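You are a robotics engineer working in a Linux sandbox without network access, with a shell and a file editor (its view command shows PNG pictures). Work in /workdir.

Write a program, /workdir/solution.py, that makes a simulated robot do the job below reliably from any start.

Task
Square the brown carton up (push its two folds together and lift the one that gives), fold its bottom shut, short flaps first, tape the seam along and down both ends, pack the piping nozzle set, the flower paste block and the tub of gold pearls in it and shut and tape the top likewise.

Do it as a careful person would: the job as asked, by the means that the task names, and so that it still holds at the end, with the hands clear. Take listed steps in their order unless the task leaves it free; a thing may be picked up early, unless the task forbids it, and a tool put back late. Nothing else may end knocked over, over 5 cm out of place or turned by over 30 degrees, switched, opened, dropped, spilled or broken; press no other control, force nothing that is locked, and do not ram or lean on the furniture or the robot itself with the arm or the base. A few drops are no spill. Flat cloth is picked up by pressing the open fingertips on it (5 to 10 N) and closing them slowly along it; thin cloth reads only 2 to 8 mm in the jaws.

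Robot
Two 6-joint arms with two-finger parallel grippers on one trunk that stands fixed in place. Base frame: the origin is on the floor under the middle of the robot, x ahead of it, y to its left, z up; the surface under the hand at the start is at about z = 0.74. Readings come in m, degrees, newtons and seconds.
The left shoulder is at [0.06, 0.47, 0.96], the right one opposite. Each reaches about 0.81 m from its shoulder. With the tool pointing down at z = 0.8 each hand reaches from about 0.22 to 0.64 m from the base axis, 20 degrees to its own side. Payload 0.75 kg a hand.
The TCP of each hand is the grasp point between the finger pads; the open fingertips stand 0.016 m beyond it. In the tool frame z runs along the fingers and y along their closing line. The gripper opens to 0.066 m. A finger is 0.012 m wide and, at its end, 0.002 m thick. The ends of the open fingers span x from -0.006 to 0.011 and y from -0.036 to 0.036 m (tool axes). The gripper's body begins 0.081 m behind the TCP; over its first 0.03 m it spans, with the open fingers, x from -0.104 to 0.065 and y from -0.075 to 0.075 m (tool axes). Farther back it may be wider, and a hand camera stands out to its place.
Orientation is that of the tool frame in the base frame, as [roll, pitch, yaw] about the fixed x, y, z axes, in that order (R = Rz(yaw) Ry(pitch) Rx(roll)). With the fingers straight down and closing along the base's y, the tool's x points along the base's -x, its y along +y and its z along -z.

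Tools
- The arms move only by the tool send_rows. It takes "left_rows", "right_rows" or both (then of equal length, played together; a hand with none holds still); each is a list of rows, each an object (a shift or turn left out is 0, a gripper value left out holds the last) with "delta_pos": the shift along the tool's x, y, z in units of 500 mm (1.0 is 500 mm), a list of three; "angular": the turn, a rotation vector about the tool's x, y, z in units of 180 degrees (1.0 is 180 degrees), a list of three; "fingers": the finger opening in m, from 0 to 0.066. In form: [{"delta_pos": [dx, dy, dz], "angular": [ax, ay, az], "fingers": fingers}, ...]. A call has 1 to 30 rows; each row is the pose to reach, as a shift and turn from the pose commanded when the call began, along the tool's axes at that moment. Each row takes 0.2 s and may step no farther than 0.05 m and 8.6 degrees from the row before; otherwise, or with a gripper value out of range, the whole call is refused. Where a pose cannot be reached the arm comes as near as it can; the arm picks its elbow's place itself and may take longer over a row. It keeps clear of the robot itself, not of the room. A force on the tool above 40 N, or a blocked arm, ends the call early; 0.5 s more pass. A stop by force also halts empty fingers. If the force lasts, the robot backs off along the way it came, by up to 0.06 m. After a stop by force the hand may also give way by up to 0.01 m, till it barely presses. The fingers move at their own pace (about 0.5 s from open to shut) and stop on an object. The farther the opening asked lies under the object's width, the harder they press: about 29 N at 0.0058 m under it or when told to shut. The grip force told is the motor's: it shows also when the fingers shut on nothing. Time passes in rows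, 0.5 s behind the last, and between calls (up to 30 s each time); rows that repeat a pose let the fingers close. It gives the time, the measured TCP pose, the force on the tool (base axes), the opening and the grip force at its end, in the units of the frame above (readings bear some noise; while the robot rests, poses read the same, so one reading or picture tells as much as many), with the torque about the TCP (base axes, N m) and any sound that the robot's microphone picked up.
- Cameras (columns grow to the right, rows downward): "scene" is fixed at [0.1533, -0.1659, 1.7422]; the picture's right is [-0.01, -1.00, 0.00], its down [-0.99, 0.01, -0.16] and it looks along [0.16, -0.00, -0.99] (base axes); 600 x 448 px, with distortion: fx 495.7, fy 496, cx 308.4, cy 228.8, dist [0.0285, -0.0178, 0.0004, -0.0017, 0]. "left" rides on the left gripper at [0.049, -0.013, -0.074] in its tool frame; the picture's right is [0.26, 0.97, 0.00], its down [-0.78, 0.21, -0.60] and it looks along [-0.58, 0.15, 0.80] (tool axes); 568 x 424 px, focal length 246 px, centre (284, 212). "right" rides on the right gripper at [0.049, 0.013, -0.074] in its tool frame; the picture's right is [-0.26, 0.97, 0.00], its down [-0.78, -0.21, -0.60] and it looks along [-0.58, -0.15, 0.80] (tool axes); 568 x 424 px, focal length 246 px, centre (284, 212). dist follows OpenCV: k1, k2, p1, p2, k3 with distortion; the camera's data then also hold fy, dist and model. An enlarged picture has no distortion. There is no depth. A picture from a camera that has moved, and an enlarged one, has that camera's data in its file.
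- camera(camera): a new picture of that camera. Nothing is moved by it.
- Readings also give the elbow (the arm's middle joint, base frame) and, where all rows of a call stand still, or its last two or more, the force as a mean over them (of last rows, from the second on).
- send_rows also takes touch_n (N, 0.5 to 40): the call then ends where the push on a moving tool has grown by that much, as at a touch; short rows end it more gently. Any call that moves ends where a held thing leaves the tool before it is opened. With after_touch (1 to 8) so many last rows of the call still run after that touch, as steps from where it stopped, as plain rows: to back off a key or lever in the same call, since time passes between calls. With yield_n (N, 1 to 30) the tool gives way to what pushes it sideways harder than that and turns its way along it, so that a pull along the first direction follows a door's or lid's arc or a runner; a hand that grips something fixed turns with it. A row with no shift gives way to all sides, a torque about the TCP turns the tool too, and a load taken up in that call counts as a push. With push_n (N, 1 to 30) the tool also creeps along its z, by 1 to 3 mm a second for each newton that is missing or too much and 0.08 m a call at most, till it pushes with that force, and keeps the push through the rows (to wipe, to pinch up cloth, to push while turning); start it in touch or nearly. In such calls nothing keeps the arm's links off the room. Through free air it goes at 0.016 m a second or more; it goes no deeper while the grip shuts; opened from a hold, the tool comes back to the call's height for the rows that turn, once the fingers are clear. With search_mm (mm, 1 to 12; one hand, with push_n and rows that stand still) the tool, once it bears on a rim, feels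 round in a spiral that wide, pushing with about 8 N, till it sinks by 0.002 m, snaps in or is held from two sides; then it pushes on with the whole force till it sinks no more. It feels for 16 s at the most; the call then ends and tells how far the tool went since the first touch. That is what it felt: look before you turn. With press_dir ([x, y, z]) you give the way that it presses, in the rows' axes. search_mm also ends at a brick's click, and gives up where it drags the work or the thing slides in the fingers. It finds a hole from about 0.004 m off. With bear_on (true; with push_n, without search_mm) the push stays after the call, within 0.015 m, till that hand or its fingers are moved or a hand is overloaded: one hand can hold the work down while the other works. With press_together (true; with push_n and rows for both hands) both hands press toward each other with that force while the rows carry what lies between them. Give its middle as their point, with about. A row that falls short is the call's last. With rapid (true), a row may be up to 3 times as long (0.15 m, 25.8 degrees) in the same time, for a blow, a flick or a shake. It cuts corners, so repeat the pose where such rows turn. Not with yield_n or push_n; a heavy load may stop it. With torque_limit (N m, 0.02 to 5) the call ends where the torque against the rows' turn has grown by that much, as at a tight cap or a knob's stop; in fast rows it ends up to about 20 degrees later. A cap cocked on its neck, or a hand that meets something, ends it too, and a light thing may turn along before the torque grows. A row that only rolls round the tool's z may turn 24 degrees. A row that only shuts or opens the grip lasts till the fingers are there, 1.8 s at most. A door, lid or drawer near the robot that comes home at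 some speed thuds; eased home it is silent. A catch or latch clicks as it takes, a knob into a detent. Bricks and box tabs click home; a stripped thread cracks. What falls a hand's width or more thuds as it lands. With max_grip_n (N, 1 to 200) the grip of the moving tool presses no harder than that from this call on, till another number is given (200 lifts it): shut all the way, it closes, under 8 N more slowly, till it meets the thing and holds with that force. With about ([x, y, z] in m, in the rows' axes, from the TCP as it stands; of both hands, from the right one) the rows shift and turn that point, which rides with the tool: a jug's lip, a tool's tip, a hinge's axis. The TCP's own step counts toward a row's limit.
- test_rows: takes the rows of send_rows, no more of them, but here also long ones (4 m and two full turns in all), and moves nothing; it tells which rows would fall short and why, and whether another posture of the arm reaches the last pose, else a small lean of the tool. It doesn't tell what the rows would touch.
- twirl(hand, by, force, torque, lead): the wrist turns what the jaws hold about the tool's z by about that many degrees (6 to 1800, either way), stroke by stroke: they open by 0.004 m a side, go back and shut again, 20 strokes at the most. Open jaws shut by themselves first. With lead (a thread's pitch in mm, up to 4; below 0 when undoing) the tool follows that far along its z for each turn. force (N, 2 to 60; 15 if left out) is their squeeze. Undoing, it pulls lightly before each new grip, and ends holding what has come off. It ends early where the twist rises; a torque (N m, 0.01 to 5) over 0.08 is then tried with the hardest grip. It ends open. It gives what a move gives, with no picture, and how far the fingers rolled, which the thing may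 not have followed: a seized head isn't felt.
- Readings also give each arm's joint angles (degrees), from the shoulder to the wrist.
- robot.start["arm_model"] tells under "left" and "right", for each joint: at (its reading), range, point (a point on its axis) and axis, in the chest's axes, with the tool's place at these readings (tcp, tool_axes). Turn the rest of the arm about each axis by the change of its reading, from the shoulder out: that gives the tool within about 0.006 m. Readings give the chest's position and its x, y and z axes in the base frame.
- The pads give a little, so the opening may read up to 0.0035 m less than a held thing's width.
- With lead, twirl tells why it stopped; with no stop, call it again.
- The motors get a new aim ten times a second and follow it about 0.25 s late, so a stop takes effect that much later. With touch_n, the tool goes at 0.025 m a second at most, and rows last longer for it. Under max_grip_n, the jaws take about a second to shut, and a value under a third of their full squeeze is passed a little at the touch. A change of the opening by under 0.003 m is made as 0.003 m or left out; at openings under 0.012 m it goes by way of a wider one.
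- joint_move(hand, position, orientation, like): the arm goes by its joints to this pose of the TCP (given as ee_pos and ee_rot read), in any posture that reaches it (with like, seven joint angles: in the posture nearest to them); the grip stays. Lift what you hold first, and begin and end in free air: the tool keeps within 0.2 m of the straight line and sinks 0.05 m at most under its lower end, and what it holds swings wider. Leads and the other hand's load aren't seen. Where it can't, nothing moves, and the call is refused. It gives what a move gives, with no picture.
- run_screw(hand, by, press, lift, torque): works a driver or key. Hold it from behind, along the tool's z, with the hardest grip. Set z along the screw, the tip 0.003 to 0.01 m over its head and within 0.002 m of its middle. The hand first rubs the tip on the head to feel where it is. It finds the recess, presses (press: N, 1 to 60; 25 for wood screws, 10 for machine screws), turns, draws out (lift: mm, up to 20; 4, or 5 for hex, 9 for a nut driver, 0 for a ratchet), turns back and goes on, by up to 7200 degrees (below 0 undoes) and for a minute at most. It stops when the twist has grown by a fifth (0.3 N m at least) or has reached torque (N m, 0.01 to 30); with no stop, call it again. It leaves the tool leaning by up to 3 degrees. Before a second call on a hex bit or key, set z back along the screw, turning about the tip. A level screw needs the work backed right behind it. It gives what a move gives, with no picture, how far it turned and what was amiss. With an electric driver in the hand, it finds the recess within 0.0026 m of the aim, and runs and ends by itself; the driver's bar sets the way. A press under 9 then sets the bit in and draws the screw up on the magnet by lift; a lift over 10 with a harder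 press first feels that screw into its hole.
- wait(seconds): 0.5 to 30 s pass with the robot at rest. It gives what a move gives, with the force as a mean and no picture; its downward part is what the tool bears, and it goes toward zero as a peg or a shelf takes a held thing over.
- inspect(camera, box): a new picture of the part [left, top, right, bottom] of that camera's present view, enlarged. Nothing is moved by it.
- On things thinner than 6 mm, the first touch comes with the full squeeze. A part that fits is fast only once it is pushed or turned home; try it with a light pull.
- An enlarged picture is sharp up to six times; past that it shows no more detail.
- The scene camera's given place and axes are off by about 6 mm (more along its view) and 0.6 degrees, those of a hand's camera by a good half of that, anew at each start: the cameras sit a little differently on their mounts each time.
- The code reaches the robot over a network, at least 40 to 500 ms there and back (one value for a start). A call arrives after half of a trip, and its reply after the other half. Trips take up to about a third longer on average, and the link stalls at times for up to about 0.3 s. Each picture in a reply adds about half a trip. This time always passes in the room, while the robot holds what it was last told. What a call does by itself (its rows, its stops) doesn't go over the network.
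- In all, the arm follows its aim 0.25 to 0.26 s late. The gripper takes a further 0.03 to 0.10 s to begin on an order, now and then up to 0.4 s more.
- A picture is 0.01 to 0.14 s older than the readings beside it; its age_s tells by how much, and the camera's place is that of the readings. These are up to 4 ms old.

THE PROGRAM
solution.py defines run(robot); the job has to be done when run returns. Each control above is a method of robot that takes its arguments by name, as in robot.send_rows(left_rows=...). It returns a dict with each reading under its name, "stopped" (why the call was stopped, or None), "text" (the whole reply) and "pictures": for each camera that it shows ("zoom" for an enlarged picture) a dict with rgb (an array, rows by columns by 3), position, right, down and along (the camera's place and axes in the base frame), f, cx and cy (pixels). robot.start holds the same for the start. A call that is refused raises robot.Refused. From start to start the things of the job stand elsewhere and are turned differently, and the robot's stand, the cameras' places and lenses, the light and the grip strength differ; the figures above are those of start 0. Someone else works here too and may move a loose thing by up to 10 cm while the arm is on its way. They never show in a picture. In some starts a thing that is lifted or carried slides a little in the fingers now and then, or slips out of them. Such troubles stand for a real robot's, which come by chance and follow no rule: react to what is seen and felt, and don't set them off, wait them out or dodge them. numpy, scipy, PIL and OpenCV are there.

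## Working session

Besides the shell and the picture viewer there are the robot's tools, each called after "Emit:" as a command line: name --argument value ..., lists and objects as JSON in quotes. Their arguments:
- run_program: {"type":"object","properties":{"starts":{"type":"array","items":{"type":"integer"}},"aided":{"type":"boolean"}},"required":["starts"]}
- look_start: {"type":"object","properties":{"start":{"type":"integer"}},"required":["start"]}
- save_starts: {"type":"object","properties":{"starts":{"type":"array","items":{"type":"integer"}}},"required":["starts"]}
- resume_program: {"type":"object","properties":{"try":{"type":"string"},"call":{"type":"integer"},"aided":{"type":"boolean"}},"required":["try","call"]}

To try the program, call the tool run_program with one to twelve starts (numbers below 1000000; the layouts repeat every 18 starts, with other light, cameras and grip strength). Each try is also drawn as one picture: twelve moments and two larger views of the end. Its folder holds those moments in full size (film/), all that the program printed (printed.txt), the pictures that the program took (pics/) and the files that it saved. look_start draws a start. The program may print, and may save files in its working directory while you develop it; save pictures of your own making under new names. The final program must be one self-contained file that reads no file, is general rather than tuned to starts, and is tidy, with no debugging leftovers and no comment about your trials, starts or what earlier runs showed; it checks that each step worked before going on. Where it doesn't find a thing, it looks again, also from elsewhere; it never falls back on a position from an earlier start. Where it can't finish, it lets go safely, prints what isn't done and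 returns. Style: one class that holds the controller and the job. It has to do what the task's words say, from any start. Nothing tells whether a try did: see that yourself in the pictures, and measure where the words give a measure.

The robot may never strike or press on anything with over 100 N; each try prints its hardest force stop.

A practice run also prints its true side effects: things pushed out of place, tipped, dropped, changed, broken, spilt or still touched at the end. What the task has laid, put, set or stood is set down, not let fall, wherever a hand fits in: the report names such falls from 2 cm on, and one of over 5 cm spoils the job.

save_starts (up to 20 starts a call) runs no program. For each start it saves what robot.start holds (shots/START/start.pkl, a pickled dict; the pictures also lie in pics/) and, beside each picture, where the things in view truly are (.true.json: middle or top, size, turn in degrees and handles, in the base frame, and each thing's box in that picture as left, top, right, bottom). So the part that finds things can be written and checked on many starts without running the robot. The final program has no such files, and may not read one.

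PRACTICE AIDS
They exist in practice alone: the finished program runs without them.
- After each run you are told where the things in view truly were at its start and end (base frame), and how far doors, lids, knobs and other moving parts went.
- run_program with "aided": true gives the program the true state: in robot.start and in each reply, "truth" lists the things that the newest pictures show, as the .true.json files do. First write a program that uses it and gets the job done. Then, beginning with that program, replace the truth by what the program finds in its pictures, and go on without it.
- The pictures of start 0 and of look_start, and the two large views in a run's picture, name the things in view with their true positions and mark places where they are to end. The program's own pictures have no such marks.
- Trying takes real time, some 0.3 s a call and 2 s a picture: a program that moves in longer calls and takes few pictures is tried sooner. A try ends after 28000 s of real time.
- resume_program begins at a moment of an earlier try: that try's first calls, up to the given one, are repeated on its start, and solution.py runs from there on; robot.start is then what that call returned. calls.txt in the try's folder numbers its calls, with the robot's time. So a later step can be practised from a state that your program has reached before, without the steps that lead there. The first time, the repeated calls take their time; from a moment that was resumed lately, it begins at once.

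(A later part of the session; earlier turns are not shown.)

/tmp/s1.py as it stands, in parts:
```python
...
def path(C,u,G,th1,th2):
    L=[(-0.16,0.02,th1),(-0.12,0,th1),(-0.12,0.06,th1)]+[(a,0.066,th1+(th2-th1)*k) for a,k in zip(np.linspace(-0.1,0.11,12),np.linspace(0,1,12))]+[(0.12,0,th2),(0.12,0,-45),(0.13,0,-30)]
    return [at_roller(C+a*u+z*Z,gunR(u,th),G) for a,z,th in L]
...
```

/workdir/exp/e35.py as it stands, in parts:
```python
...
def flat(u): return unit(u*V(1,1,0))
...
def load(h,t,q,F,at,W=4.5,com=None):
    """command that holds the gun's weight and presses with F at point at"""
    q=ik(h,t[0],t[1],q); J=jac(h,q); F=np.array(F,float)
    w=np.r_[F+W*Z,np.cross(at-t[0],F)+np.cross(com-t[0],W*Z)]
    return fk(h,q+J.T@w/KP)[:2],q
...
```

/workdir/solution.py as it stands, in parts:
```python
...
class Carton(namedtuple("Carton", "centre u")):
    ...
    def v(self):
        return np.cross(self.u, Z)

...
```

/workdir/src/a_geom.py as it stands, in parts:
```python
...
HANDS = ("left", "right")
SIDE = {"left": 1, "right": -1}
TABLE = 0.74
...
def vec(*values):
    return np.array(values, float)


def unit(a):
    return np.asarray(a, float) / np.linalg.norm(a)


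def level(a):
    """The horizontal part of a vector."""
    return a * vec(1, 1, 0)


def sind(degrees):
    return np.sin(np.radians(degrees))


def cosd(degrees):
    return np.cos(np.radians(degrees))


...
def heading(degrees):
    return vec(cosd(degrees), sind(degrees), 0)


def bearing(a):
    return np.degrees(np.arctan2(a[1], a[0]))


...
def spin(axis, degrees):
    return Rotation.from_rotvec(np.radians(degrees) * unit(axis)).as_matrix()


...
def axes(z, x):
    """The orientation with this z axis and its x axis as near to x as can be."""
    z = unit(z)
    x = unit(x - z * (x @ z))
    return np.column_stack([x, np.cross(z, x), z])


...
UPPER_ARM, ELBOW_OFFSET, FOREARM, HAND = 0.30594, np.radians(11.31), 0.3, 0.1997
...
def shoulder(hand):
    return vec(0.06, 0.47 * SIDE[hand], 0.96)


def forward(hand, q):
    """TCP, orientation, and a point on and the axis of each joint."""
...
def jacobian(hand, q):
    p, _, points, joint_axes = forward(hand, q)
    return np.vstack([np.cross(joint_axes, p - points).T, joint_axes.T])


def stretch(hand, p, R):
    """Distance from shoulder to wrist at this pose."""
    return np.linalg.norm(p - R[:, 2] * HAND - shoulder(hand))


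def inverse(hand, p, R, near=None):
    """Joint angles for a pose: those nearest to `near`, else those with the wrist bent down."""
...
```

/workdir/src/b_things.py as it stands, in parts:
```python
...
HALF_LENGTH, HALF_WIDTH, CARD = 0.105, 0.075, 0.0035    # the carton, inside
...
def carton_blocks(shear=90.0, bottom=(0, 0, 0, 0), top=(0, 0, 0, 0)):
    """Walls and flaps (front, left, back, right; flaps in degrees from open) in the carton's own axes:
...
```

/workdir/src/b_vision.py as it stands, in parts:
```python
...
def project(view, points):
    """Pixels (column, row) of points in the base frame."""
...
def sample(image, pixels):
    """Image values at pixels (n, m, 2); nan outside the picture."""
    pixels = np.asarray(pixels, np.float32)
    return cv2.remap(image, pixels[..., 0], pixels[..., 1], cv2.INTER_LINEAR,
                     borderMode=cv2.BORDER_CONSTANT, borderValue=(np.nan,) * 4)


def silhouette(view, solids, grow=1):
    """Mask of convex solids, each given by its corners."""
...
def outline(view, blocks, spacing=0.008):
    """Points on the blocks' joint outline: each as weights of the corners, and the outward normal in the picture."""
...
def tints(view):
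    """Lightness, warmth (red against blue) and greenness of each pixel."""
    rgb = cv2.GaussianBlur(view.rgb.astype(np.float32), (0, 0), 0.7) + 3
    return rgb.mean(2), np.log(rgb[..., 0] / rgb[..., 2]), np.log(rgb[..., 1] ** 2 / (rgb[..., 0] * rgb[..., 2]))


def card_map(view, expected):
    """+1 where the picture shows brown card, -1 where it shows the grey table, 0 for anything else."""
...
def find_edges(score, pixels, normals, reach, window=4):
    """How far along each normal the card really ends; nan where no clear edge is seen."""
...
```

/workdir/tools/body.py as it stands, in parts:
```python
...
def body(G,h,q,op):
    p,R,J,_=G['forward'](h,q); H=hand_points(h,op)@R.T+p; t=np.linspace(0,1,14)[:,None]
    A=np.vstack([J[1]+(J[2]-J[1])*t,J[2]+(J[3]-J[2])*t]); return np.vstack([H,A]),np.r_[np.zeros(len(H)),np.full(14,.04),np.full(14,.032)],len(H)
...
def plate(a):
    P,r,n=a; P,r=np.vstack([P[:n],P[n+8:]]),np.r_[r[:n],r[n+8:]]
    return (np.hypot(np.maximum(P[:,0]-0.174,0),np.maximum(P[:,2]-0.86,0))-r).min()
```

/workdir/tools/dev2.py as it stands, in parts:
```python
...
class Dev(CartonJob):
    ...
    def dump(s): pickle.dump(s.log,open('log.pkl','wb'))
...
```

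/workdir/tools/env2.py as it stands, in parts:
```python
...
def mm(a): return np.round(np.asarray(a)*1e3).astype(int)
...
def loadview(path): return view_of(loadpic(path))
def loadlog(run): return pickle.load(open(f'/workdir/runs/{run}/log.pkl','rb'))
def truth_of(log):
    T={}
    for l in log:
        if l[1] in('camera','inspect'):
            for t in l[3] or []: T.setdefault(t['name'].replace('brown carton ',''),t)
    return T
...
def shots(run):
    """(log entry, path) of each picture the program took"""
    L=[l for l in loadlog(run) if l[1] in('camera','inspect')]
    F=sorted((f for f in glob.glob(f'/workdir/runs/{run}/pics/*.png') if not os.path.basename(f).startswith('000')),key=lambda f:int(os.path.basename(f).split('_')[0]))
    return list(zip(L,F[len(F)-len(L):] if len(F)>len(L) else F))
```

```bash
cd /workdir; cat > /tmp/t3.py <<'E'
exec(open('/workdir/tools/env2.py').read())
D=pickle.load(open('/tmp/D.pkl','rb'))
def grav(h,q):
    p,R,P,A=forward(h,q); M=[(0.8,P[1]+(P[2]-P[1])*.65,1),(0.74,(P[2]+P[3])/2,2),(0.75,P[3]+R@vec(-0.008,0,0.09),5)]
    return np.array([sum(A[j]@np.cross(c-P[j],-9.81*m*Z) for m,c,k in M if k>=j) for j in range(6)])
def fit(L,h,terms,verbose=False):
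    names=[];sig=[]
    def add(n,k,s): names.extend([n]*k); sig.extend(np.broadcast_to(s,k))
    add('off',6,0.05); add('cp',3,0.0025); add('cr',3,0.004); add('base',2,0.0004)
    if 'flex' in terms: add('flex',5,0.03)
    if 'play' in terms: add('play',5,0.02)
    if 'scale' in terms: add('scale',6,0.02)
    if 'mount' in terms: add('bp',3,0.005); add('br',3,0.01)
    if 'harm' in terms: add('sin',6,0.02); add('cos',6,0.02)
    names=np.array(names); sig=np.array(sig)
    for d in L: d['g']=grav(h,d['q']); d['f0']=forward(h,d['q'])[:2]; d['v']=View(*d['v'])
    def pose(x,d):
        g=lambda n:x[names==n]; dq=g('off').copy()
        if 'flex' in terms: dq[1:]+=g('flex')*d['g'][1:]
        if 'play' in terms: dq[1:]+=g('play')*np.tanh(d['g'][1:]/0.05)
        if 'scale' in terms: dq+=g('scale')*d['q']
        if 'harm' in terms: dq+=g('sin')*np.sin(d['q'])+g('cos')*np.cos(d['q'])
        p,R=forward(h,d['q']+dq)[:2]; p=p+d['p']-d['f0'][0]; R=R@d['f0'][1].T@d['R']
        if 'mount' in terms: B=Rotation.from_rotvec(g('br')).as_matrix(); p=shoulder(h)+g('bp')+B@(p-shoulder(h)); R=B@R
        return p+np.r_[g('base'),0],R
    def res(x,L):
        o=[]
        for d in L:
            p,R=pose(x,d); v=d['v']; v=v._replace(p=p+R@(d['R'].T@(v.p-d['p'])+x[names=='cp']),R=R@Rotation.from_rotvec(x[names=='cr']).as_matrix()@d['R'].T@v.R)
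            o.append(((project(v,d['P'])-d['T'])*d['N']).sum(1))
        return o
    s=least_squares(lambda x:np.r_[np.concatenate(res(x,L))*.3,x/sig*.3],np.zeros(len(sig)),loss='soft_l1',f_scale=.3,x_scale=sig); x=s.x
    e=res(x,L); print('  ',terms,'med',np.median(np.abs(np.concatenate(e))).round(2),np.round([np.sqrt(np.mean(k**2)) for k in e],1) if verbose else '')
    if verbose: print('     ',*[f"{n}{(x[names==n]*(1e3 if n in('cp','bp','base') else 57.3)).round(1 if n!='flex' else 2)}" for n in dict.fromkeys(names)])
if __name__=='__main__':
  for run in D:
    for h in HANDS:
        L=[d for d in D[run] if d['h']==h and np.linalg.norm(d['x'][:3])<0.035]; print(run,h,len(L))
        for t in([],['flex'],['play'],['scale'],['mount'],['flex','play']): fit(L,h,t,len(t)==2)
E
python3 /tmp/t3.py
```

```text
044_start1 left 13
   [] med 0.48 
   ['flex'] med 0.43 
   ['play'] med 0.45 
   ['scale'] med 0.45 
   ['mount'] med 0.46 
   ['flex', 'play'] med 0.44 [0.5 0.6 0.9 0.5 1.  0.8 1.2 0.9 1.1 1.2 1.  0.8 0.7]
      off[-0.2 -0.6  0.9  1.4 -1.4  1.5] cp[ 0.2 -0.2  0.8] cr[ 0.2 -0.5  0. ] base[0.2 0.4] flex[ 0.05 -0.08  0.11 -0.08 -0.28] play[-0.1  0.1 -0.   0.   0.3]
044_start1 right 13
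   [] med 0.49 
   ['flex'] med 0.45 
   ['play'] med 0.47 
   ['scale'] med 0.47 
   ['mount'] med 0.45 
   ['flex', 'play'] med 0.45 [0.8 0.7 0.5 0.7 1.  0.5 0.7 0.8 0.4 1.  0.6 0.6 1.4]
      off[-1.7  0.3  0.2  4.5  0.6  2.1] cp[ 1.6 -3.3  0.7] cr[ 0.1 -0.1  0.1] base[-2.2 -1.9] flex[-0.05 -0.24 -0.37  0.47 -0.01] play[ 0.   0.   0.  -0.1  0.2]
044_start9 left 11
   [] med 0.37 
   ['flex'] med 0.37 
   ['play'] med 0.36 
   ['scale'] med 0.38 
   ['mount'] med 0.37 
   ['flex', 'play'] med 0.37 [0.5 0.6 0.7 0.5 0.6 0.9 0.6 0.4 0.6 0.6 1.2]
      off[ 0.5  0.1 -0.6 -2.5  1.8 -2.3] cp[ 3.9 -1.4  1.1] cr[ 0.2 -0.1  0. ] base[ 2.1 -5.6] flex[ 0.02  0.08 -0.09 -0.24 -0.68] play[ 0.  -0.1 -0.   0.1  0. ]
044_start9 right 12
   [] med 0.45 
   ['flex'] med 0.44 
   ['play'] med 0.47 
   ['scale'] med 0.44 
   ['mount'] med 0.42 
   ['flex', 'play'] med 0.43 [0.7 0.6 0.5 0.8 0.6 1.2 0.7 0.7 0.7 0.6 0.6 1.1]
      off[ 0.1 -0.9  1.  -0.8 -2.9  1.7] cp[ 1.6 -3.   0.9] cr[-0.1 -0.2  0. ] base[-3.6  1.9] flex[0.06 0.03 0.09 0.43 0.24] play[-0.1  0.2  0.  -0.  -0. ]
044_start12 left 13
   [] med 0.43 
   ['flex'] med 0.41 
   ['play'] med 0.44 
   ['scale'] med 0.43 
   ['mount'] med 0.43 
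   ['flex', 'play'] med 0.41 [0.9 1.3 0.7 0.8 0.8 0.7 0.8 0.8 0.5 0.7 0.5 0.9 0.6]
      off[-0.7 -0.5  0.4  2.3  0.5 -3. ] cp[-2.2  2.6  6.3] cr[0.1 0.3 0.1] base[1.9 0.8] flex[ 0.03 -0.03  0.52 -0.19  0.39] play[-0.1  0.1 -0.1  0.1  0. ]
044_start12 right 12
   [] med 0.57 
   ['flex'] med 0.51 
   ['play'] med 0.54 
   ['scale'] med 0.52 
   ['mount'] med 0.54 
   ['flex', 'play'] med 0.52 [0.6 1.4 0.6 0.7 0.6 1.  1.3 0.7 0.8 0.8 2.  0.7]
      off[-0.6 -0.1 -0.2  2.4  2.7  5.6] cp[-1.8 -0.3 -1.2] cr[0.1 0.3 0. ] base[ 5.9 -1.8] flex[-0.04 -0.02  1.21  0.81  0.01] play[-0.  -0.  -0.2 -0.1  0. ]
044_start15 left 13
   [] med 0.45 
   ['flex'] med 0.38 
   ['play'] med 0.38 
   ['scale'] med 0.37 
   ['mount'] med 0.38 
   ['flex', 'play'] med 0.38 [0.7 0.7 1.1 0.6 0.8 0.6 0.7 0.6 0.6 0.5 0.3 0.6 0.8]
      off[ 1.1  0.4  0.  -3.   0.6  3.1] cp[-2.3  4.5  1.8] cr[-0.   0.2 -0. ] base[2.1 1.8] flex[-0.04 -0.05  0.17 -0.   -0.63] play[0.1 0.  0.1 0.1 0.2]
044_start15 right 13
   [] med 0.56 
   ['flex'] med 0.54 
   ['play'] med 0.55 
   ['scale'] med 0.56 
   ['mount'] med 0.49 
   ['flex', 'play'] med 0.55 [0.7 0.8 1.  0.7 0.7 1.  0.7 0.6 1.  0.7 1.2 1.  1. ]
      off[-0.1  0.2 -0.2  1.4  2.4 -0.6] cp[-1.   1.3 -2.8] cr[-0.4  0.1  0. ] base[7.6 0.6] flex[ 0.01 -0.1   0.42  0.64  1.84] play[ 0.  -0.  -0.  -0.1  0. ]
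```

```bash
cd /workdir
cat > /tmp/t4.py <<'E'
exec(open('/workdir/tools/env2.py').read())
for run in('044_start1','044_start9','044_start12','044_start15'):
  L=[l for l in loadlog(run) if l[1]=='send_rows']
  for h in HANDS:
    A=[];E=[];fkerr=[];prev=None
    for i,l in enumerate(L):
        q=np.radians(np.delete(l[3][h+'_joint angles'],2)); fkerr.append(np.linalg.norm(forward(h,q)[0]-l[3][h+'_ee_pos']))
        g=l[4][h]
        if prev is not None and np.linalg.norm(g[0]-prev)<1e-4: continue
        prev=g[0]
        if np.linalg.norm(l[2][h][0]-g[0])>0.03: continue
        A.append(l[5][h]); E.append(np.degrees(inverse(h,*l[2][h],q)-q))
    A=np.array(A);E=np.array(E); o=[]
    for j in range(6):
        M=np.c_[A[:,j],np.ones(len(A))]; x=np.linalg.lstsq(M,E[:,j],rcond=None)[0]; o.append('%.2f%+.2f(%.2f)'%(*x,np.std(M@x-E[:,j])))
    print(run[4:],h[0],len(A),*o,'fk',mm(max(fkerr)))
E
python3 /tmp/t4.py; for e in e5 e9 e10 e11; do echo "## $e"; sed -n '/^def /,$p' exp/$e.py | awk '/^def run/{f=1} f' ; done; grep -l "def run" exp/e*.py >/dev/null; head -c 1500 runs/007_start15/printed.txt
```

```text
start1 l 15 -0.15+0.17(0.25) 0.68-0.53(0.22) 0.29+0.12(0.22) 0.32+0.28(0.51) 0.12-0.11(0.22) 0.37-0.00(0.45) fk 1
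start1 r 16 -0.09+0.12(0.45) 0.60-0.37(0.29) 0.41-0.11(0.32) -0.06-0.43(0.52) 0.08-0.01(0.21) 0.25+0.33(0.47) fk 1
start9 l 14 -0.14+0.14(0.38) 0.67-0.41(0.37) 0.32+0.08(0.29) 0.10+0.19(0.67) 0.17-0.02(0.21) 0.17+0.06(0.62) fk 1
start9 r 16 -0.08+0.06(0.30) 0.48-0.22(0.30) 0.20+0.03(0.25) -0.02+0.10(0.44) 0.18-0.03(0.20) 0.14+0.00(0.41) fk 1
start12 l 15 -0.03-0.00(0.18) 0.73-0.46(0.50) 0.42-0.02(0.27) -0.06+0.47(0.58) 0.28-0.00(0.34) 0.19-0.13(0.44) fk 1
start12 r 16 -0.15+0.07(0.32) 0.67-0.22(0.20) 0.32-0.05(0.32) -0.05-0.39(0.50) 0.23-0.07(0.27) 0.35+0.28(0.44) fk 1
start15 l 17 0.03+0.15(0.20) 0.55-0.54(0.38) 0.29+0.06(0.23) 0.27+0.42(0.59) 0.24-0.10(0.19) 0.18-0.13(0.51) fk 1
start15 r 16 -0.01-0.00(0.29) 0.70-0.33(0.27) 0.24-0.01(0.23) 0.13-0.17(0.52) 0.13-0.06(0.20) 0.29+0.16(0.38) fk 1
## e5
def run(robot):
    b=B(robot,STATE)
    def geo():
        t=b.truth['brown carton']; a=np.radians(t['yaw']+180); c=V(*t['centre'][:2],0.74); u=V(np.cos(a),np.sin(a),0); return c,u,np.cross(u,Z)
    c,u,v=geo(); Lf=c+0.105*u; H=c-0.105*u+0.0035*Z
    def RT(s,t): return frame(rv(v,-s*t)@-Z,-v)
    def arc(ph,pre=0.0): a=np.radians(ph); return H+(0.15-pre)*(-np.cos(a)*u+np.sin(a)*Z)
    def RP(ph,F,out=0):
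        d=unit(Lf-arc(ph)); return b.ff('right',tip(arc(ph)-(0.005+out)*u-0.006*Z,RT(-1,max(5,28-ph*0.35))),F*d)
    b.go(right=RP(20,8),step=0.005); b.tr()
    p,R=b.cmd['left']; t=p+R@V(0,0.03,0)
    b.go(left=[(t-R@V(0,f/2,0)+0.002*u,R,f) for f in np.linspace(0.055,0.003,12)]); b.tr()
    for ph in(30,45,60):
        b.go(right=RP(ph,4),step=0.01); b.tr()
    b.pic(); b.mark('a')
    for o in (0.02,0.04,0.06):
        b.go(right=RP(60,0,o),step=0.01,quiet=True); b.tr()
    b.call('wait',seconds=3); b.tr()
    ph=b.truth['left wall']['now']
    b.go(right=[RP(ph,0,0.02),RP(ph,2)]+[RP(p,4) for p in np.arange(ph+10,91,10)]+[RP(90,4)],step=0.01); b.tr()
    b.pic(); b.mark('b')
    b.call('wait',seconds=2); b.tr()
    for o in (0.03,0.06,0.09):
        b.go(right=RP(90,0,o),step=0.01,quiet=True); b.tr()
    b.call('wait',seconds=5); b.tr()
    b.pic(); b.mark('c')
## e9
def run(robot):
    b=B(robot,STATE); c,u,v=geo(b); G=grasp_T(35); b.n=21
    top=c+0.012*Z; P=lambda s,h,al: at_roller(top+s*u+(0.012+h)*Z,gunR(u,al),G)
    b.cmd['right']=P(-0.06,-0.04,-20)
    b.zoom(top-0.1*u,0.15)
    b.go(right=P(-0.06,0.03,-20),step=0.005); b.tr()
    b.go(right=P(-0.04,0.1,-20),step=0.005); b.tr(); b.pic('left'); b.zoom(top-0.1*u,0.15); b.pic('right')
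    print([t for t in b.seen])
    b.mark('c')
    b.go(right=P(0.03,0.12,-20),step=0.005); b.tr(); b.pic('left'); b.zoom(top-0.1*u,0.15)
## e10
def run(robot):
    b=B(robot,STATE); c,u,v=geo(b)
    def RT(s,t): return frame(rv(v,-s*t)@-Z,-v)
    def arc(ph,r=0.135):
        c,u,v=geo(b); a=np.radians(ph); return c-0.105*u+0.0035*Z+r*(-np.cos(a)*u+np.sin(a)*Z)+0.005*(-np.sin(a)*u-np.cos(a)*Z)
    pl,Rl=b.cmd['left']; pr,Rr=b.cmd['right']
    b.go(left=(pl-0.09*u,Rl),right=(pr-0.09*u-0.015*Z,Rr),step=0.01); b.tr()
    R=RT(-1,20)
    for ph in(100,110):
        b.go(right=b.ff('right',tip(arc(ph),R),3*u-1*Z),step=0.005); b.tr()
    b.pic(); b.mark('a')
    pl,Rl=b.cmd['left']
    b.go(right=b.ff('right',tip(arc(116),R),2*u-3*Z),step=0.005); b.tr()
    b.go(left=[(pl+0.04*u+0.005*Z,Rl),(pl+0.12*u+0.08*Z,Rl)],step=0.02,quiet=True); b.tr()
    for top in(140,160,174):
        th=b.truth['left wall']['now']
        if th<95: break
        b.go(right=[b.ff('right',tip(arc(p),R),1*u-3*Z) for p in np.linspace(th+3,top,6)],step=0.01); b.tr()
        if top==140: b.pic()
        b.go(right=[tip(arc(p),R) for p in np.linspace(top,top-25,4)],step=0.01,quiet=True); b.tr()
        b.go(right=[tip(arc(p),R) for p in np.linspace(top-25,80,6)],step=0.01,quiet=True); b.tr()
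    b.pic(); b.mark('b')
## e11
def run(robot):
    b=B(robot,STATE); b.n=34; b.pic(); c,u,v=geo(b)
    p,R=b.cmd['right']
    b.go(right=[(p+0.03*Z-0.03*u,R),(p+0.06*Z-0.12*u,R),(p+0.16*Z-0.2*u,R)],left=(V(0.4,0.15,1.0),None),step=0.015); b.tr()
    b.call('wait',seconds=3); b.pic(); b.tr(); b.mark('a')
    C,u,a,w,th=boxf(b); u=flat(u); print(C,u,th)
    tumble(b,C,u,0.0785,0.126,V(0.4,-0.04,0),r0=15); b.mark('b')
  STOP stopped in row 25 (left hand): the force on the tool passed its limit at 40 N (the readings are from after the stop); the commanded pose is now the measured one
MARK a 4
  STOP stopped in row 6 (left hand): the force on the tool passed its limit at 40 N (the readings are from after the stop); the commanded pose is now the measured one
6 L p[413 110 776] e[0 0 0] a[0. 0. 0.] F[0 0 1] o59.2 q[ 35  36 109  88  28 -31]
6 R p[ 480 -279  757] e[0 0 0] a[0. 0. 0.] F[ 2  1 -4] o0.0 q[ 12  41  94  38  52 -24]
  STOP stopped in row 5 (left hand): the force on the tool passed its limit at 40 N (the readings are from after the stop); the commanded pose is now the measured one
   T LW=2.0 carton[433 -14 742]y-79t0 pe gun[ 444 -529  769]y38t0
   T LW=2.0 carton[433  -4 742]y-79t0 pe gun[ 444 -529  769]y38t0
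  STOP stopped in row 6 (left hand): the force on the tool passed its limit at 40 N (the readings are from after the stop); the commanded pose is now the measured one
11 L p[423  94 777] e[0 0 0] a[0. 0. 0.] F[-2  2  3] o59.4 q[ 35  38 106  91  29 -35]
11 R p[ 479 -267  758] e[0 0 0] a[0. 0. 0.] F[-1 -2  0] o0.0 q[ 14  41  94  38  52 -24]
   T LW=2.0 carton[433  -5 742]y-79t0 pe gun[ 444 -529  769]y38t0
12 R p[ 475 -261  764] e[ 19 -42 -11] a[-1.7  0.1 -4.8] F[  5 -13  -4] o0.0 q[ 14  41  94  38  53 -22]
   T LW=4.5 carton[436   0 742]y-81t0 pe gun[ 444 -529  769]y38t0
13 R p[ 475 -259  779] e[ 19 -40 -11] a[-1.6  0.  -4.7] F[  6 -12  -4] o0.0 q[ 15  39  94  38  54 -21]
   T LW=1
```

```bash
cd /workdir; cat > /tmp/t5.py <<'E'
exec(open('/workdir/tools/env2.py').read())
for run in('044_start1','044_start9','044_start12','044_start15'):
  L=[l for l in loadlog(run) if l[1]=='send_rows']; st=pickle.load(open('shots/%s/start.pkl'%run[9:],'rb'))
  for h in HANDS:
    D=[];prev=None; p0=vec(*st[h+'_ee_pos'])
    for l in L:
        q=np.radians(np.delete(l[3][h+'_joint angles'],2)); g=l[4][h]
        if prev is not None and np.linalg.norm(g[0]-prev)<1e-4: continue
        prev=g[0]
        if np.linalg.norm(l[2][h][0]-g[0])<0.03: D.append((l[2][h],q,l[5][h]))
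    def f(x):
        B=Rotation.from_rotvec(x[3:6]).as_matrix()
        return np.array([np.degrees(inverse(h,p0+x[:3]+B@(c[0]-p0),B@c[1],q)-q)-x[6:12]*d+vec(0,x[12],x[13],0,0,0) for c,q,d in D])
    s=least_squares(lambda x:f(x).ravel(),np.zeros(14),loss='soft_l1',f_scale=0.2); x=s.x
    print(run[4:],h[0],st[h+'_ee_rot'],'dp',mm(x[:3]),'dr',np.degrees(x[3:6]).round(1),'fr',x[6:12].round(2),'sag',x[12:].round(2),'res',f(x).std(0).round(2))
E
python3 /tmp/t5.py; sed -n '/^def run/,$p' exp/e4.py; sed -n '/^def run/,$p' exp/e3.py;  sed -n '/^def run/,$p' exp/e13.py; grep -v STOP runs/007_start15/printed.txt | tail -22 | cut -c1-110
```

```text
start1 l [179.4, -0.6, 179.8] dp [1 0 7] dr [-0.8 -0.7 -0. ] fr [-0.01  0.71  0.35  0.21  0.13  0.41] sag [1.17 0.27] res [0.14 0.3  0.2  0.4  0.21 0.29]
start1 r [-179.2, -0.5, -179.8] dp [1 1 5] dr [ 0.7 -0.5 -0. ] fr [0.08 0.61 0.43 0.17 0.14 0.09] sag [0.65 0.28] res [0.17 0.35 0.2  0.21 0.2  0.2 ]
start9 l [179.1, -0.6, 179.7] dp [ 1 -1 10] dr [-0.9 -1.  -0.1] fr [0.02 0.76 0.48 0.08 0.25 0.11] sag [1.22 0.32] res [0.08 0.43 0.21 0.32 0.18 0.32]
start9 r [-179.9, -0.6, -179.9] dp [1 0 4] dr [ 0.2 -0.8  0. ] fr [0.06 0.47 0.29 0.18 0.19 0.16] sag [0.57 0.27] res [0.17 0.32 0.16 0.2  0.2  0.25]
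start12 l [179.5, -0.7, 179.8] dp [ 1 -1  6] dr [-0.4 -1.   0. ] fr [0.07 0.76 0.44 0.15 0.21 0.18] sag [0.9  0.37] res [0.1  0.35 0.18 0.21 0.23 0.27]
start12 r [-179.3, -0.4, -179.8] dp [0 0 6] dr [ 0.8 -0.4  0.1] fr [-0.04  0.58  0.39  0.22  0.17  0.25] sag [0.58 0.23] res [0.09 0.17 0.26 0.14 0.25 0.22]
start15 l [179.6, -0.7, 179.8] dp [1 0 5] dr [-0.4 -0.9  0.1] fr [0.07 0.66 0.39 0.21 0.22 0.25] sag [1.02 0.31] res [0.11 0.34 0.18 0.37 0.13 0.35]
start15 r [-179.2, -0.5, -179.8] dp [0 1 5] dr [ 0.6 -0.4  0.1] fr [0.08 0.6  0.31 0.25 0.06 0.18] sag [0.65 0.09] res [0.11 0.31 0.22 0.15 0.24 0.14]
def run(robot):
    b=B(robot,STATE)
    def geo():
        t=b.truth['brown carton']; a=np.radians(t['yaw']+180); c=V(*t['centre'][:2],0.74); u=V(np.cos(a),np.sin(a),0); return c,u,np.cross(u,Z)
    c,u,v=geo()
    def RT(s,t,side):
        z=rv(v,-s*t)@-Z
        return frame(z,-s*u) if side=='x' else frame(z,-v)
    Lf=c+0.105*u; R=RT(1,15,'x')
    b.go(left=[tip(Lf+0.02*u+0.1*Z,R,0.06),tip(Lf+0.02*u,R),tip(Lf-0.07*u,R),tip(Lf-0.05*u+0.1*Z,R,0)],step=0.02,quiet=True)
    b.mark('a')
    for (sl,tl,sr,tr,hr) in [('y',42,'y',28,0.001),('y',42,'y',28,0.006)]:
        c,u,v=geo(); Lf=c+0.105*u; Rf=c-0.255*u
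        RL,RR=RT(1,tl,sl),RT(-1,tr,sr); hl=0.001
        b.go(left=tip(Lf+0.015*u+0.1*Z,RL),right=tip(Rf-0.015*u+0.1*Z,RR),quiet=True)
        b.go(left=tip(Lf+0.008*u+(hl-0.003)*Z,RL),right=tip(Rf-0.008*u+(hr-0.003)*Z,RR),step=0.02)
        for F in (3,10,18):
            b.go(left=b.ff('left',tip(Lf+0.003*u+(hl-0.003)*Z,RL),-F*u),right=b.ff('right',tip(Rf-0.003*u+(hr-0.002)*Z,RR),F*u),step=0.005,quiet=F<18); b.tr()
            if F==10: b.pic('left',[234,100,334,175]); b.pic('right',[234,100,334,175])
            if b.truth['left wall']['now']>4: break
        if b.truth['left wall']['now']>4: break
        for dz in (0.015,0.03):
            b.go(right=b.ff('right',tip(Rf-0.003*u+dz*Z,RR),F*u),step=0.005); b.tr()
        if b.truth['left wall']['now']>4: break
        b.go(right=b.ff('right',tip(Rf-0.003*u+hr*Z,RR),F*u),step=0.005,quiet=True)
        b.go(left=[tip(Lf+0.025*u+hl*Z,RL),tip(Lf+0.025*u+0.1*Z,RL)],right=[tip(Rf-0.025*u+hr*Z,RR),tip(Rf-0.025*u+0.1*Z,RR)],step=0.01,quiet=True)
    b.pic()
    b.mark('b')
def run(robot):
    b=B(robot,STATE)
    def geo():
        t=b.truth['brown carton']; a=np.radians(t['yaw']+180); c=V(*t['centre'][:2],0.74); u=V(np.cos(a),np.sin(a),0); return c,u,np.cross(u,Z)
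    b.go(left=(V(0.35,0.25,0.95),DOWN,0),right=(V(0.4,-0.35,0.95),DOWN,0),quiet=True); b.pic()
    c,u,v=geo()
    def RT(s,t,side):
        z=rv(v,-s*t)@-Z
        return frame(z,-s*u) if side=='x' else frame(z,-v)
    b.go(right=[tip(V(0.42,-0.26,0.85),DOWN),tip(V(0.42,-0.26,0.765),DOWN),tip(V(0.42,-0.45,0.765),DOWN),tip(V(0.42,-0.42,0.88),DOWN)],step=0.02,quiet=True); b.tr()
    b.mark('a')
    for (sl,tl,sr,tr) in [('x',18,'x',44),('x',22,'x',36)]:
        c,u,v=geo(); Lf=c+0.105*u; Rf=c-0.255*u
        RL,RR=RT(1,tl,sl),RT(-1,tr,sr)
        hl,hr=0.006*np.sin(np.radians(tl)),0.006*np.sin(np.radians(tr))
        b.go(left=tip(Lf+0.015*u+0.1*Z,RL),right=tip(Rf-0.015*u+0.1*Z,RR),quiet=True)
        b.go(left=tip(Lf+0.012*u+(hl-0.003)*Z,RL),right=tip(Rf-0.012*u+(hr-0.003)*Z,RR),step=0.02)
        for F in (3,10,18,26,34):
            b.go(left=b.ff('left',tip(Lf+0.005*u+hl*Z,RL),-F*u),right=b.ff('right',tip(Rf-0.005*u+hr*Z,RR),F*u),step=0.005); b.tr()
            if F==10: b.pic('left',[234,100,334,175]); b.pic('right',[234,100,334,175]); b.pic()
            if b.truth['left wall']['now']>4: break
        if b.truth['left wall']['now']>4: break
        b.go(left=[tip(Lf+0.015*u+hl*Z,RL),tip(Lf+0.015*u+0.1*Z,RL)],right=[tip(Rf-0.015*u+hr*Z,RR),tip(Rf-0.015*u+0.1*Z,RR)],step=0.02,quiet=True)
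    b.pic()
    b.mark('b')
def run(robot):
    b=B(robot,STATE); b.pic(); C,u,a,w,th=boxf(b); u=flat(u); v=np.cross(u,Z)
    def S(s,ph,t,r=0.05,off=0.0055,up=0):
        return tip(onflap(C+s*0.105*u+0.047*Z,s*u,ph,r,off)+up*Z,lean(s*u,t),0.066)
    b.jgo(left=S(1,0,50,off=0.06,up=0.04),right=S(-1,0,50,off=0.06,up=0.04),quiet=True)
    both(b,lambda h,s:[S(s,0,50,off=0.03),S(s,0,50)],step=0.015,quiet=True); b.tr()
    for p in(10,20,30,45,60,90):
        both(b,lambda h,s:S(s,p,50),step=0.008,quiet=p not in(45,90)); b.tr()
        if abs(boxf(b)[4]-90)>25: b.pic(); return
    b.pic()
    both(b,lambda h,s:S(s,90,50,up=0.07),step=0.015,quiet=True); b.tr()
    both(b,lambda h,s:[S(s,90,45,r=0.04),S(s,110,40,r=0.04),S(s,135,35,r=0.04)],step=0.01); b.tr(); b.pic()
    both(b,lambda h,s:S(s,90,45,up=0.06),step=0.015,quiet=True); b.tr()
    b.go(left=S(1,0,45,off=0.06,up=0.06),right=S(-1,0,45,off=0.06,up=0.06),quiet=True); b.pic(); b.tr(); b.mark('a')
MARK a 4
6 L p[413 110 776] e[0 0 0] a[0. 0. 0.] F[0 0 1] o59.2 q[ 35  36 109  88  28 -31]
6 R p[ 480 -279  757] e[0 0 0] a[0. 0. 0.] F[ 2  1 -4] o0.0 q[ 12  41  94  38  52 -24]
   T LW=2.0 carton[433 -14 742]y-79t0 pe gun[ 444 -529  769]y38t0
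   T LW=2.0 carton[433  -4 742]y-79t0 pe gun[ 444 -529  769]y38t0
11 L p[423  94 777] e[0 0 0] a[0. 0. 0.] F[-2  2  3] o59.4 q[ 35  38 106  91  29 -35]
11 R p[ 479 -267  758] e[0 0 0] a[0. 0. 0.] F[-1 -2  0] o0.0 q[ 14  41  94  38  52 -24]
   T LW=2.0 carton[433  -5 742]y-79t0 pe gun[ 444 -529  769]y38t0
12 R p[ 475 -261  764] e[ 19 -42 -11] a[-1.7  0.1 -4.8] F[  5 -13  -4] o0.0 q[ 14  41  94  38  53 -22]
   T LW=4.5 carton[436   0 742]y-81t0 pe gun[ 444 -529  769]y38t0
13 R p[ 475 -259  779] e[ 19 -40 -11] a[-1.6  0.  -4.7] F[  6 -12  -4] o0.0 q[ 15  39  94  38  54 -21]
   T LW=10.3 carton[436   1 742]y-81t0 pe gun[ 444 -529  769]y38t0
MARK b 14
```

```bash
cd /workdir
cat > /tmp/t6.py <<'E'
exec(open('/workdir/tools/env2.py').read()); exec(open('/workdir/tools/body.py').read())
l=[l for l in loadlog('044_start1') if l[1]=='camera']; print([round(k[4]['clock'],1) for k in l[:3]])
LAY=[]
for s in range(18):
    T={t['name']:t for f in glob.glob(f'shots/{s}/pics/*.true.json') for t in json.load(open(f))['things']}
    t=T['brown carton inside']; u=heading(t['yaw']+180); v=np.cross(u,Z); c=vec(*t['top'][:2],0.745)+0.045*v
    LAY.append(dict(c=c-0.075*u,u=u,lx=T.get('carton leaflet',{'centre':[c[0]+0.32]})['centre'][0],cf=c))
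pickle.dump(LAY,open('/tmp/LAY.pkl','wb'))
def view_goal(h,c,az,tilt,roll):
    m=SIDE[h]; r=unit(level(c-shoulder(h))); d=spin(Z,m*az)@r; R=axes(d*sind(tilt)-Z*cosd(tilt),-d)@spin(Z,m*roll)
    p=c-0.27*R@vec(-.58,.15*m,.8)-R@vec(.049,-.013*m,-.074); p[2]=max(p[2],0.92)
    while stretch(h,p,R)>0.53: p=p-0.01*unit(level(p-R[:,2]*HAND-shoulder(h)))
    return p,R
def ok(h,q,L):
    B=body(globals(),h,q,0.066); P=B[0]
    return (P[:,2]-B[1]).min()>0.84 and plate(B)>0.035 and (P[:,0]-np.clip(P[:,2]-0.74,0,0.3)*0.65<L['lx']-0.13).all() and abs(q[3])<2.3 and 0.3<q[4]<2.0 and abs(q[5])<2.7 and q[2]<2.5
def cam(h,q,x):
    m=SIDE[h]; p,R=forward(h,q+x[:6])[:2]; Rc=np.array([[.26*m,.97,0],[-.78,.21*m,-.6],[-.58,.15*m,.8]]).T
    return View(None,p+R@(vec(.049,-.013*m,-.074)+x[6:9]),R@Rotation.from_rotvec(x[9:12]).as_matrix()@Rc,vec(246,246),vec(284,212),np.zeros(5))
def info(h,q,L):
    u=L['u']; v=np.cross(u,Z); P=np.array([L['c']+a*u+b*v for a in(-.18,0,.18) for b in(-.12,0,.12) if a or b])
    f=lambda x:project(cam(h,q,x),(P-L['c'])@spin(Z,np.degrees(x[14])+1e-9).T+L['c']+np.r_[x[12:14],0]); f0=f(np.zeros(15))
    k=(f0>5).all(1)&(f0<[563,419]).all(1); J=np.array([(f(1e-5*e)-f0)[k].ravel()/1e-5 for e in np.eye(15)]).T
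    return J.T@J/0.6**2,k.sum()
C=[]
for az in range(-150,181,30):
  for tilt in(0,25,45,65):
    for roll in range(-150,181,30):
      if tilt==0 and az: continue
      I=[]
      for h,s in[(h,s) for s in(7,8,15,9,0,10) for h in HANDS]:
        p,R=view_goal(h,LAY[s]['c'],az,tilt,roll); q=inverse(h,p,R)
        if (R@vec(-.58,.15*SIDE[h],.8))[2]>-0.5 or not ok(h,q,LAY[s]): break
        i,n=info(h,q,LAY[s]); I.append(i)
        if n<5: break
      else: C.append(((az,tilt,roll),np.array(I),np.degrees(q)))
print(len(C)); sig=np.r_[np.radians([.9,.5,.5,2.5,2,3]),[.0025]*3,[.004]*3,.003,.003,.004]
WQ=np.radians([[38,35,77,51,66,-9],[29,46,118,115,84,-76],[37,20,125,3,30,-18],[11,31,104,8,44,-84],[55,30,70,0,75,100],[45,20,90,-30,60,50]])
WJ=[jacobian('left',q)[:3] for q in WQ]
def score(S):
    K=np.linalg.inv(sum(C[i][1] for i in S)+np.diag(sig**-2.))[::2,:6,:6]
    return np.sqrt(np.mean([np.trace(J@k@J.T) for k in K for J in WJ]))
for n in(3,4,5,6):
    S=[]
    for _ in range(n): S.append(min(range(len(C)),key=lambda i:score(S+[i])))
    for _ in range(2):
        for k in range(n): S[k]=min(range(len(C)),key=lambda i:score(S[:k]+[i]+S[k+1:]))
    print(n,round(score(S)*1e3,2),[(C[i][0],C[i][2][3:].round().astype(int).tolist()) for i in S])
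E
time python3 /tmp/t6.py
```

```text
[5.3, 12.4, 15.2]
35
3 1.78 [((-90, 25, -30), [22, 81, -95]), ((60, 45, 150), [-55, 58, -35]), ((-60, 45, -150), [54, 59, 40])]
4 1.65 [((30, 25, -30), [-28, 51, 105]), ((60, 45, 180), [-54, 60, -70]), ((-30, 65, 150), [89, 57, 76]), ((-60, 65, 180), [68, 78, 53])]
5 1.6 [((-30, 65, 150), [89, 57, 76]), ((60, 45, 150), [-55, 58, -35]), ((90, 25, 180), [-26, 72, -75]), ((-60, 65, 180), [68, 78, 53]), ((30, 25, -30), [-28, 51, 105])]
6 1.56 [((-60, 25, -30), [29, 61, -72]), ((60, 45, 150), [-55, 58, -35]), ((-30, 65, 150), [89, 57, 76]), ((-60, 65, 180), [68, 78, 53]), ((30, 25, -30), [-28, 51, 105]), ((90, 25, 180), [-26, 72, -75])]
real	0m2.514s
user	0m2.537s
sys	0m0.079s
```

```bash
cd /workdir; cat >> src/b_vision.py <<'E'

def fit_outline(view, shape, guess, spread, reaches):
    """Fits the parameters of shape(parameters), a list of blocks, to the edge of the card in the picture.
    Returns them, the matched edge points, and the share of the outline that was confirmed."""
    x = np.array(guess, float)
    score = card_map(view, silhouette(view, shape(x)))
    for reach in reaches:
        blocks = shape(x)
        weights, normals = outline(view, blocks)
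        pixels = project(view, weights @ np.vstack(blocks))
        off = find_edges(score, pixels, normals, reach) if len(pixels) else np.zeros(0)
        found = np.isfinite(off)
        if found.sum() < 12:
            return x, None, 0.0
        match = weights[found], pixels[found] + off[found, None] * normals[found], normals[found]
        x = least_squares(lambda x: np.r_[edge_errors(view, shape(x), match), (x - guess) / spread], x,
                          loss="soft_l1", f_scale=max(0.4, reach / 8), x_scale=spread, max_nfev=12).x
    return x, match, np.sum(np.abs(edge_errors(view, shape(x), match)) < 1.5) / len(pixels)


def edge_errors(view, blocks, match):
    weights, targets, normals = match
    return ((project(view, weights @ np.vstack(blocks)) - targets) * normals).sum(1)


GRID = 0.004
GROUND = np.stack(np.meshgrid(np.arange(0.06, 0.98, GRID), np.arange(-0.84, 0.66, GRID), [0.0], indexing="ij"), -1)[:, :, 0]


def from_above(view, image, height):
    """An image laid out on the level at this height: rows along x, columns along y; nan where unseen."""
    points = GROUND + height * Z
    ahead = (points - view.p) @ view.R[:, 2] > 0.03
    return np.where(ahead, sample(image, project(view, points)), np.nan)


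def colours(view):
    """Lightness, warmth and greenness of each pixel, against those of the grey table."""
    light, warm, green = tints(view)
    light = light / np.percentile(light, 75)
    lit = light > 0.35
    plain = lit & (np.hypot(warm - np.percentile(warm[lit], 35), green - np.median(green[lit])) < 0.12)
    return light, np.where(light > 0.15, warm - np.median(warm[plain]), 0), np.where(light > 0.15, green - np.median(green[plain]), 0)


def best_rectangle(view, height, length, width, turns):
    """Where a brown rectangle of this size lies on that level: its middle and the direction of its length."""
    light, warm, green = colours(view)
    card = (warm > 0.17) & (warm < 0.95) & (np.abs(green) < 0.2)
    score = np.nan_to_num(from_above(view, np.where(light > 0.35, 2.0 * card - 1, 0).astype(np.float32), height))
    offsets = np.stack(np.meshgrid(*[np.arange(-62, 63) * GRID] * 2, [0.0], indexing="ij"), -1)[:, :, 0]
    results = []
    for turn in turns:
        beyond = np.maximum(np.abs(offsets @ heading(turn)) - length / 2, np.abs(offsets @ heading(turn + 90)) - width / 2)
        template = np.where(beyond < 0, 1, np.where(beyond < 0.02, -1, 0)).astype(np.float32)
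        response = cv2.filter2D(score.astype(np.float32), -1, template, borderType=cv2.BORDER_CONSTANT)
        results.append((response.max(), turn, GROUND[np.unravel_index(response.argmax(), response.shape)]))
    _, turn, middle = max(results, key=lambda r: r[0])
    return middle, turn

E
cat >> src/b_things.py <<'E'

def lying_shape(x):
    """The carton on its front wall; x: that wall's middle (x, y), the bearing of its length, the shear."""
    u = heading(x[2])
    R = np.column_stack([u, Z, np.cross(u, Z)])
    middle = vec(x[0], x[1], TABLE + CARD) + R @ vec(-cosd(x[3]), sind(x[3]), 0) * HALF_WIDTH
    return [b @ R.T + middle for b in carton_blocks(x[3])]


def flat_shape(x):
    return lying_shape(np.r_[x[:3], 2.0])

E
cat > src/b_w_calib.py <<'E'

# ---------------------------------------------------------------- calibration

JOINT_SPREAD = np.radians([1.0, 0.6, 0.6, 2.5, 2.5, 3.5])
MOUNT_SPREAD = vec(0.0025, 0.0025, 0.0025, 0.004, 0.004, 0.004)
SCENE_SPREAD = vec(0.005, 0.005, 0.010, 0.007, 0.007, 0.007)

# Views for the calibration: which way the tool tilts, by how much, and its roll.
SURVEY = [(-30, 65, 150), (30, 25, -30), (60, 45, 150), (-90, 25, -30)]


def true_view(view, camera, q, errors):
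    """A view with its camera where it truly is; q: the joint readings of the arm that carries it."""
    if camera == "scene":
        return view._replace(p=view.p + errors[:3], R=Rotation.from_rotvec(errors[3:]).as_matrix() @ view.R)
    (p0, R0), (p, R) = forward(camera, q)[:2], forward(camera, q + errors[:6])[:2]
    return view._replace(p=p + R @ (R0.T @ (view.p - p0) + errors[6:9]),
                         R=R @ Rotation.from_rotvec(errors[9:]).as_matrix() @ R0.T @ view.R)


def solve_errors(shots, flat):
    """Finds the offsets of the joints and cameras from pictures (view, camera, joints) of the flat carton.
    Returns them, the carton's place, and for each picture the share of the outline that agrees."""
    spread = np.r_[0.02, 0.02, 3, SCENE_SPREAD, JOINT_SPREAD, MOUNT_SPREAD, JOINT_SPREAD, MOUNT_SPREAD]
    guess = np.r_[flat[:3], np.zeros(30)]
    parts = {"scene": slice(3, 9), "left": slice(9, 21), "right": slice(21, 33)}
    x = guess

    def errors_of(x, matches):
        blocks = flat_shape(x)
        return [edge_errors(true_view(*shot, x[parts[shot[1]]]), blocks, m[1]) if m[2] > 0.2 else np.zeros(0)
                for shot, m in zip(shots, matches)]

    for slack, reaches in ((1.0, (45, 25, 10, 4, 2)), (0.3, (15, 5, 2)), (0.05, (3, 2))):
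        matches, blocks = [], flat_shape(x)
        for shot in shots:
            view = true_view(*shot, x[parts[shot[1]]])
            matches.append(fit_outline(
                view, lambda d: [(b - view.p) @ Rotation.from_rotvec(d[3:]).as_matrix() + view.p + d[:3] for b in blocks],
                np.zeros(6), slack * vec(0.02, 0.02, 0.02, 0.1, 0.1, 0.1), reaches))
        x = least_squares(lambda x: np.r_[0.4 * np.concatenate(errors_of(x, matches)), 0.4 * (x - guess) / spread], x,
                          loss="cauchy" if slack < 1 else "soft_l1", f_scale=0.5, x_scale=spread, max_nfev=25).x
    shares = [m[2] * np.mean(np.abs(e) < 1.5) if len(e) else 0.0 for m, e in zip(matches, errors_of(x, matches))]
    return {camera: x[part] for camera, part in parts.items()}, x[:3], shares

E
cat > /tmp/t7.py <<'E'
exec(open('/workdir/tools/env2.py').read()); import time
for s in range(18):
    v=loadview(f'shots/{s}/pics/000_scene.png' if os.path.exists(f'shots/{s}/pics/000_scene.png') else glob.glob(f'shots/{s}/pics/*scene.png')[0]); L=pickle.load(open('/tmp/LAY.pkl','rb'))[s]
    c,t=best_rectangle(v,0.75,0.36,0.25,range(15,150,3)); print(s,mm(c-L['c'])[:2],round(t-bearing(L['u'])),end=' | ')
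print()
WQ=np.radians([[38,35,77,51,66,-9],[29,46,118,115,84,-76],[37,20,125,3,30,-18],[11,31,104,8,44,-84],[55,30,70,0,75,100],[45,20,90,-30,60,50]])
rng=np.random.default_rng(0)
for run in('044_start1','044_start9','044_start12','044_start15'):
    S=shots(run); T=truth_of(loadlog(run))['brown carton']; v=loadview(S[0][1]); c,t=best_rectangle(v,0.75,0.36,0.25,range(15,150,3)); flat=np.r_[(c+0.075*heading(t))[:2],t]
    A={h:[(loadview(f),h,np.radians(np.delete(l[4][h+'_joint angles'],2))) for l,f in S if l[2]['camera']==h] for h in HANDS}; sc=[(loadview(S[1][1]),'scene',None)]
    t0=time.time(); E0,x,sh=solve_errors(sc+A['left']+A['right'],flat); print(run,mm(x[:2]-T['centre'][:2]),round(x[2]-T['yaw']-180,1),np.round(sh,1),round(time.time()-t0))
    for k in range(3):
        t0=time.time(); E,x,sh=solve_errors(sc+[A[h][i] for h in HANDS for i in rng.permutation(len(A[h]))[:4]],flat)
        print('  ',mm(x[:2]-T['centre'][:2]),np.round(sh,1),[int(max(np.linalg.norm(forward(h,q+E[h][:6])[0]-forward(h,q+E0[h][:6])[0]) for q in WQ)*1e3) for h in HANDS],round(time.time()-t0,1))
E
python3 /tmp/t7.py
```

```text
0 [ 0 -3] 0 | 1 [7 1] 3 | 2 [-12   8] 1 | 3 [8 3] 0 | 4 [-5 -1] 0 | 5 [ -4 -11] 0 | 6 [-2 -7] 1 | 7 [18 11] 1 | 8 [10 -7] -1 | 9 [-12   6] 1 | 10 [-15 -12] -2 | 11 [-4  3] 0 | 12 [  7 -16] 1 | 13 [-13  -4] -1 | 14 [-3  2] 1 | 15 [-8  2] 1 | 16 [ -3 -12] 2 | 17 [-4  3] 0 | 
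044_start1 [1 0] 0.2 [0.7 0.7 0.8 0.6 0.7 0.5 0.7 0.7 0.8 0.7 0.7 0.6 0.7 0.8 0.6 0.7 0.7 0.8 0.6 0.6 0.4 0.6 0.6 0.6 0.6 0.6 0.3] 9
   [0 1] [0.7 0.6 0.6 0.8 0.5 0.6 0.5 0.6 0.7] [1, 2] 3.2
   [1 0] [0.7 0.7 0.7 0.5 0.7 0.6 0.6 0.5 0.4] [1, 1] 3.6
   [2 2] [0.7 0.7 0.7 0.7 0.6 0.6 0.7 0.4 0.6] [1, 2] 3.6
044_start9 [2 3] 0.6 [0.9 0.5 0.6 0.6 0.5 0.4 0.6 0.6 0.8 0.8 0.6 0.4 0.5 0.6 0.7 0.7 0.6 0.4 0.7 0.4 0.6 0.6 0.7 0.4] 9
   [-1  6] [0.9 0.8 0.6 0.6 0.6 0.6 0.7 0.7 0.5] [2, 6] 3.3
   [3 6] [0.9 0.5 0.6 0.6 0.5 0.6 0.7 0.7 0.7] [1, 1] 3.4
   [3 1] [0.9 0.6 0.6 0.5 0.8 0.6 0.7 0.6 0.6] [0, 3] 3.1
044_start12 [-2 -1] -0.1 [0.6 0.5 0.4 0.7 0.4 0.6 0.4 0.5 0.5 0.7 0.7 0.6 0.4 0.6 0.6 0.4 0.6 0.3 0.5 0.5 0.4 0.5 0.6 0.6 0.1 0.5 0.2] 9
   [-3  1] [0.6 0.5 0.5 0.4 0.4 0.7 0.6 0.6 0.4] [3, 2] 3.5
   [-2  1] [0.6 0.5 0.6 0.5 0.6 0.3 0.5 0.6 0.5] [3, 3] 3.4
   [-1 -3] [0.6 0.6 0.5 0.5 0.6 0.5 0.5 0.3 0.5] [1, 2] 3.6
044_start15 [-5 -2] -0.1 [0.7 0.6 0.9 0.4 0.7 0.5 0.7 0.9 0.5 0.9 0.8 0.7 0.6 0.7 0.6 0.6 0.5 0.6 0.7 0.5 0.6 0.7 0.6 0.5 0.6 0.7 0.7] 10
   [-2 -3] [0.7 0.6 0.7 0.7 0.9 0.7 0.6 0.6 0.7] [1, 3] 3.4
   [-5  1] [0.7 0.7 0.8 0.4 0.5 0.6 0.7 0.6 0.8] [3, 4] 3.1
   [-6  0] [0.7 0.9 0.7 0.7 0.8 0.8 0.6 0.7 0.6] [2, 3] 3.3
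```

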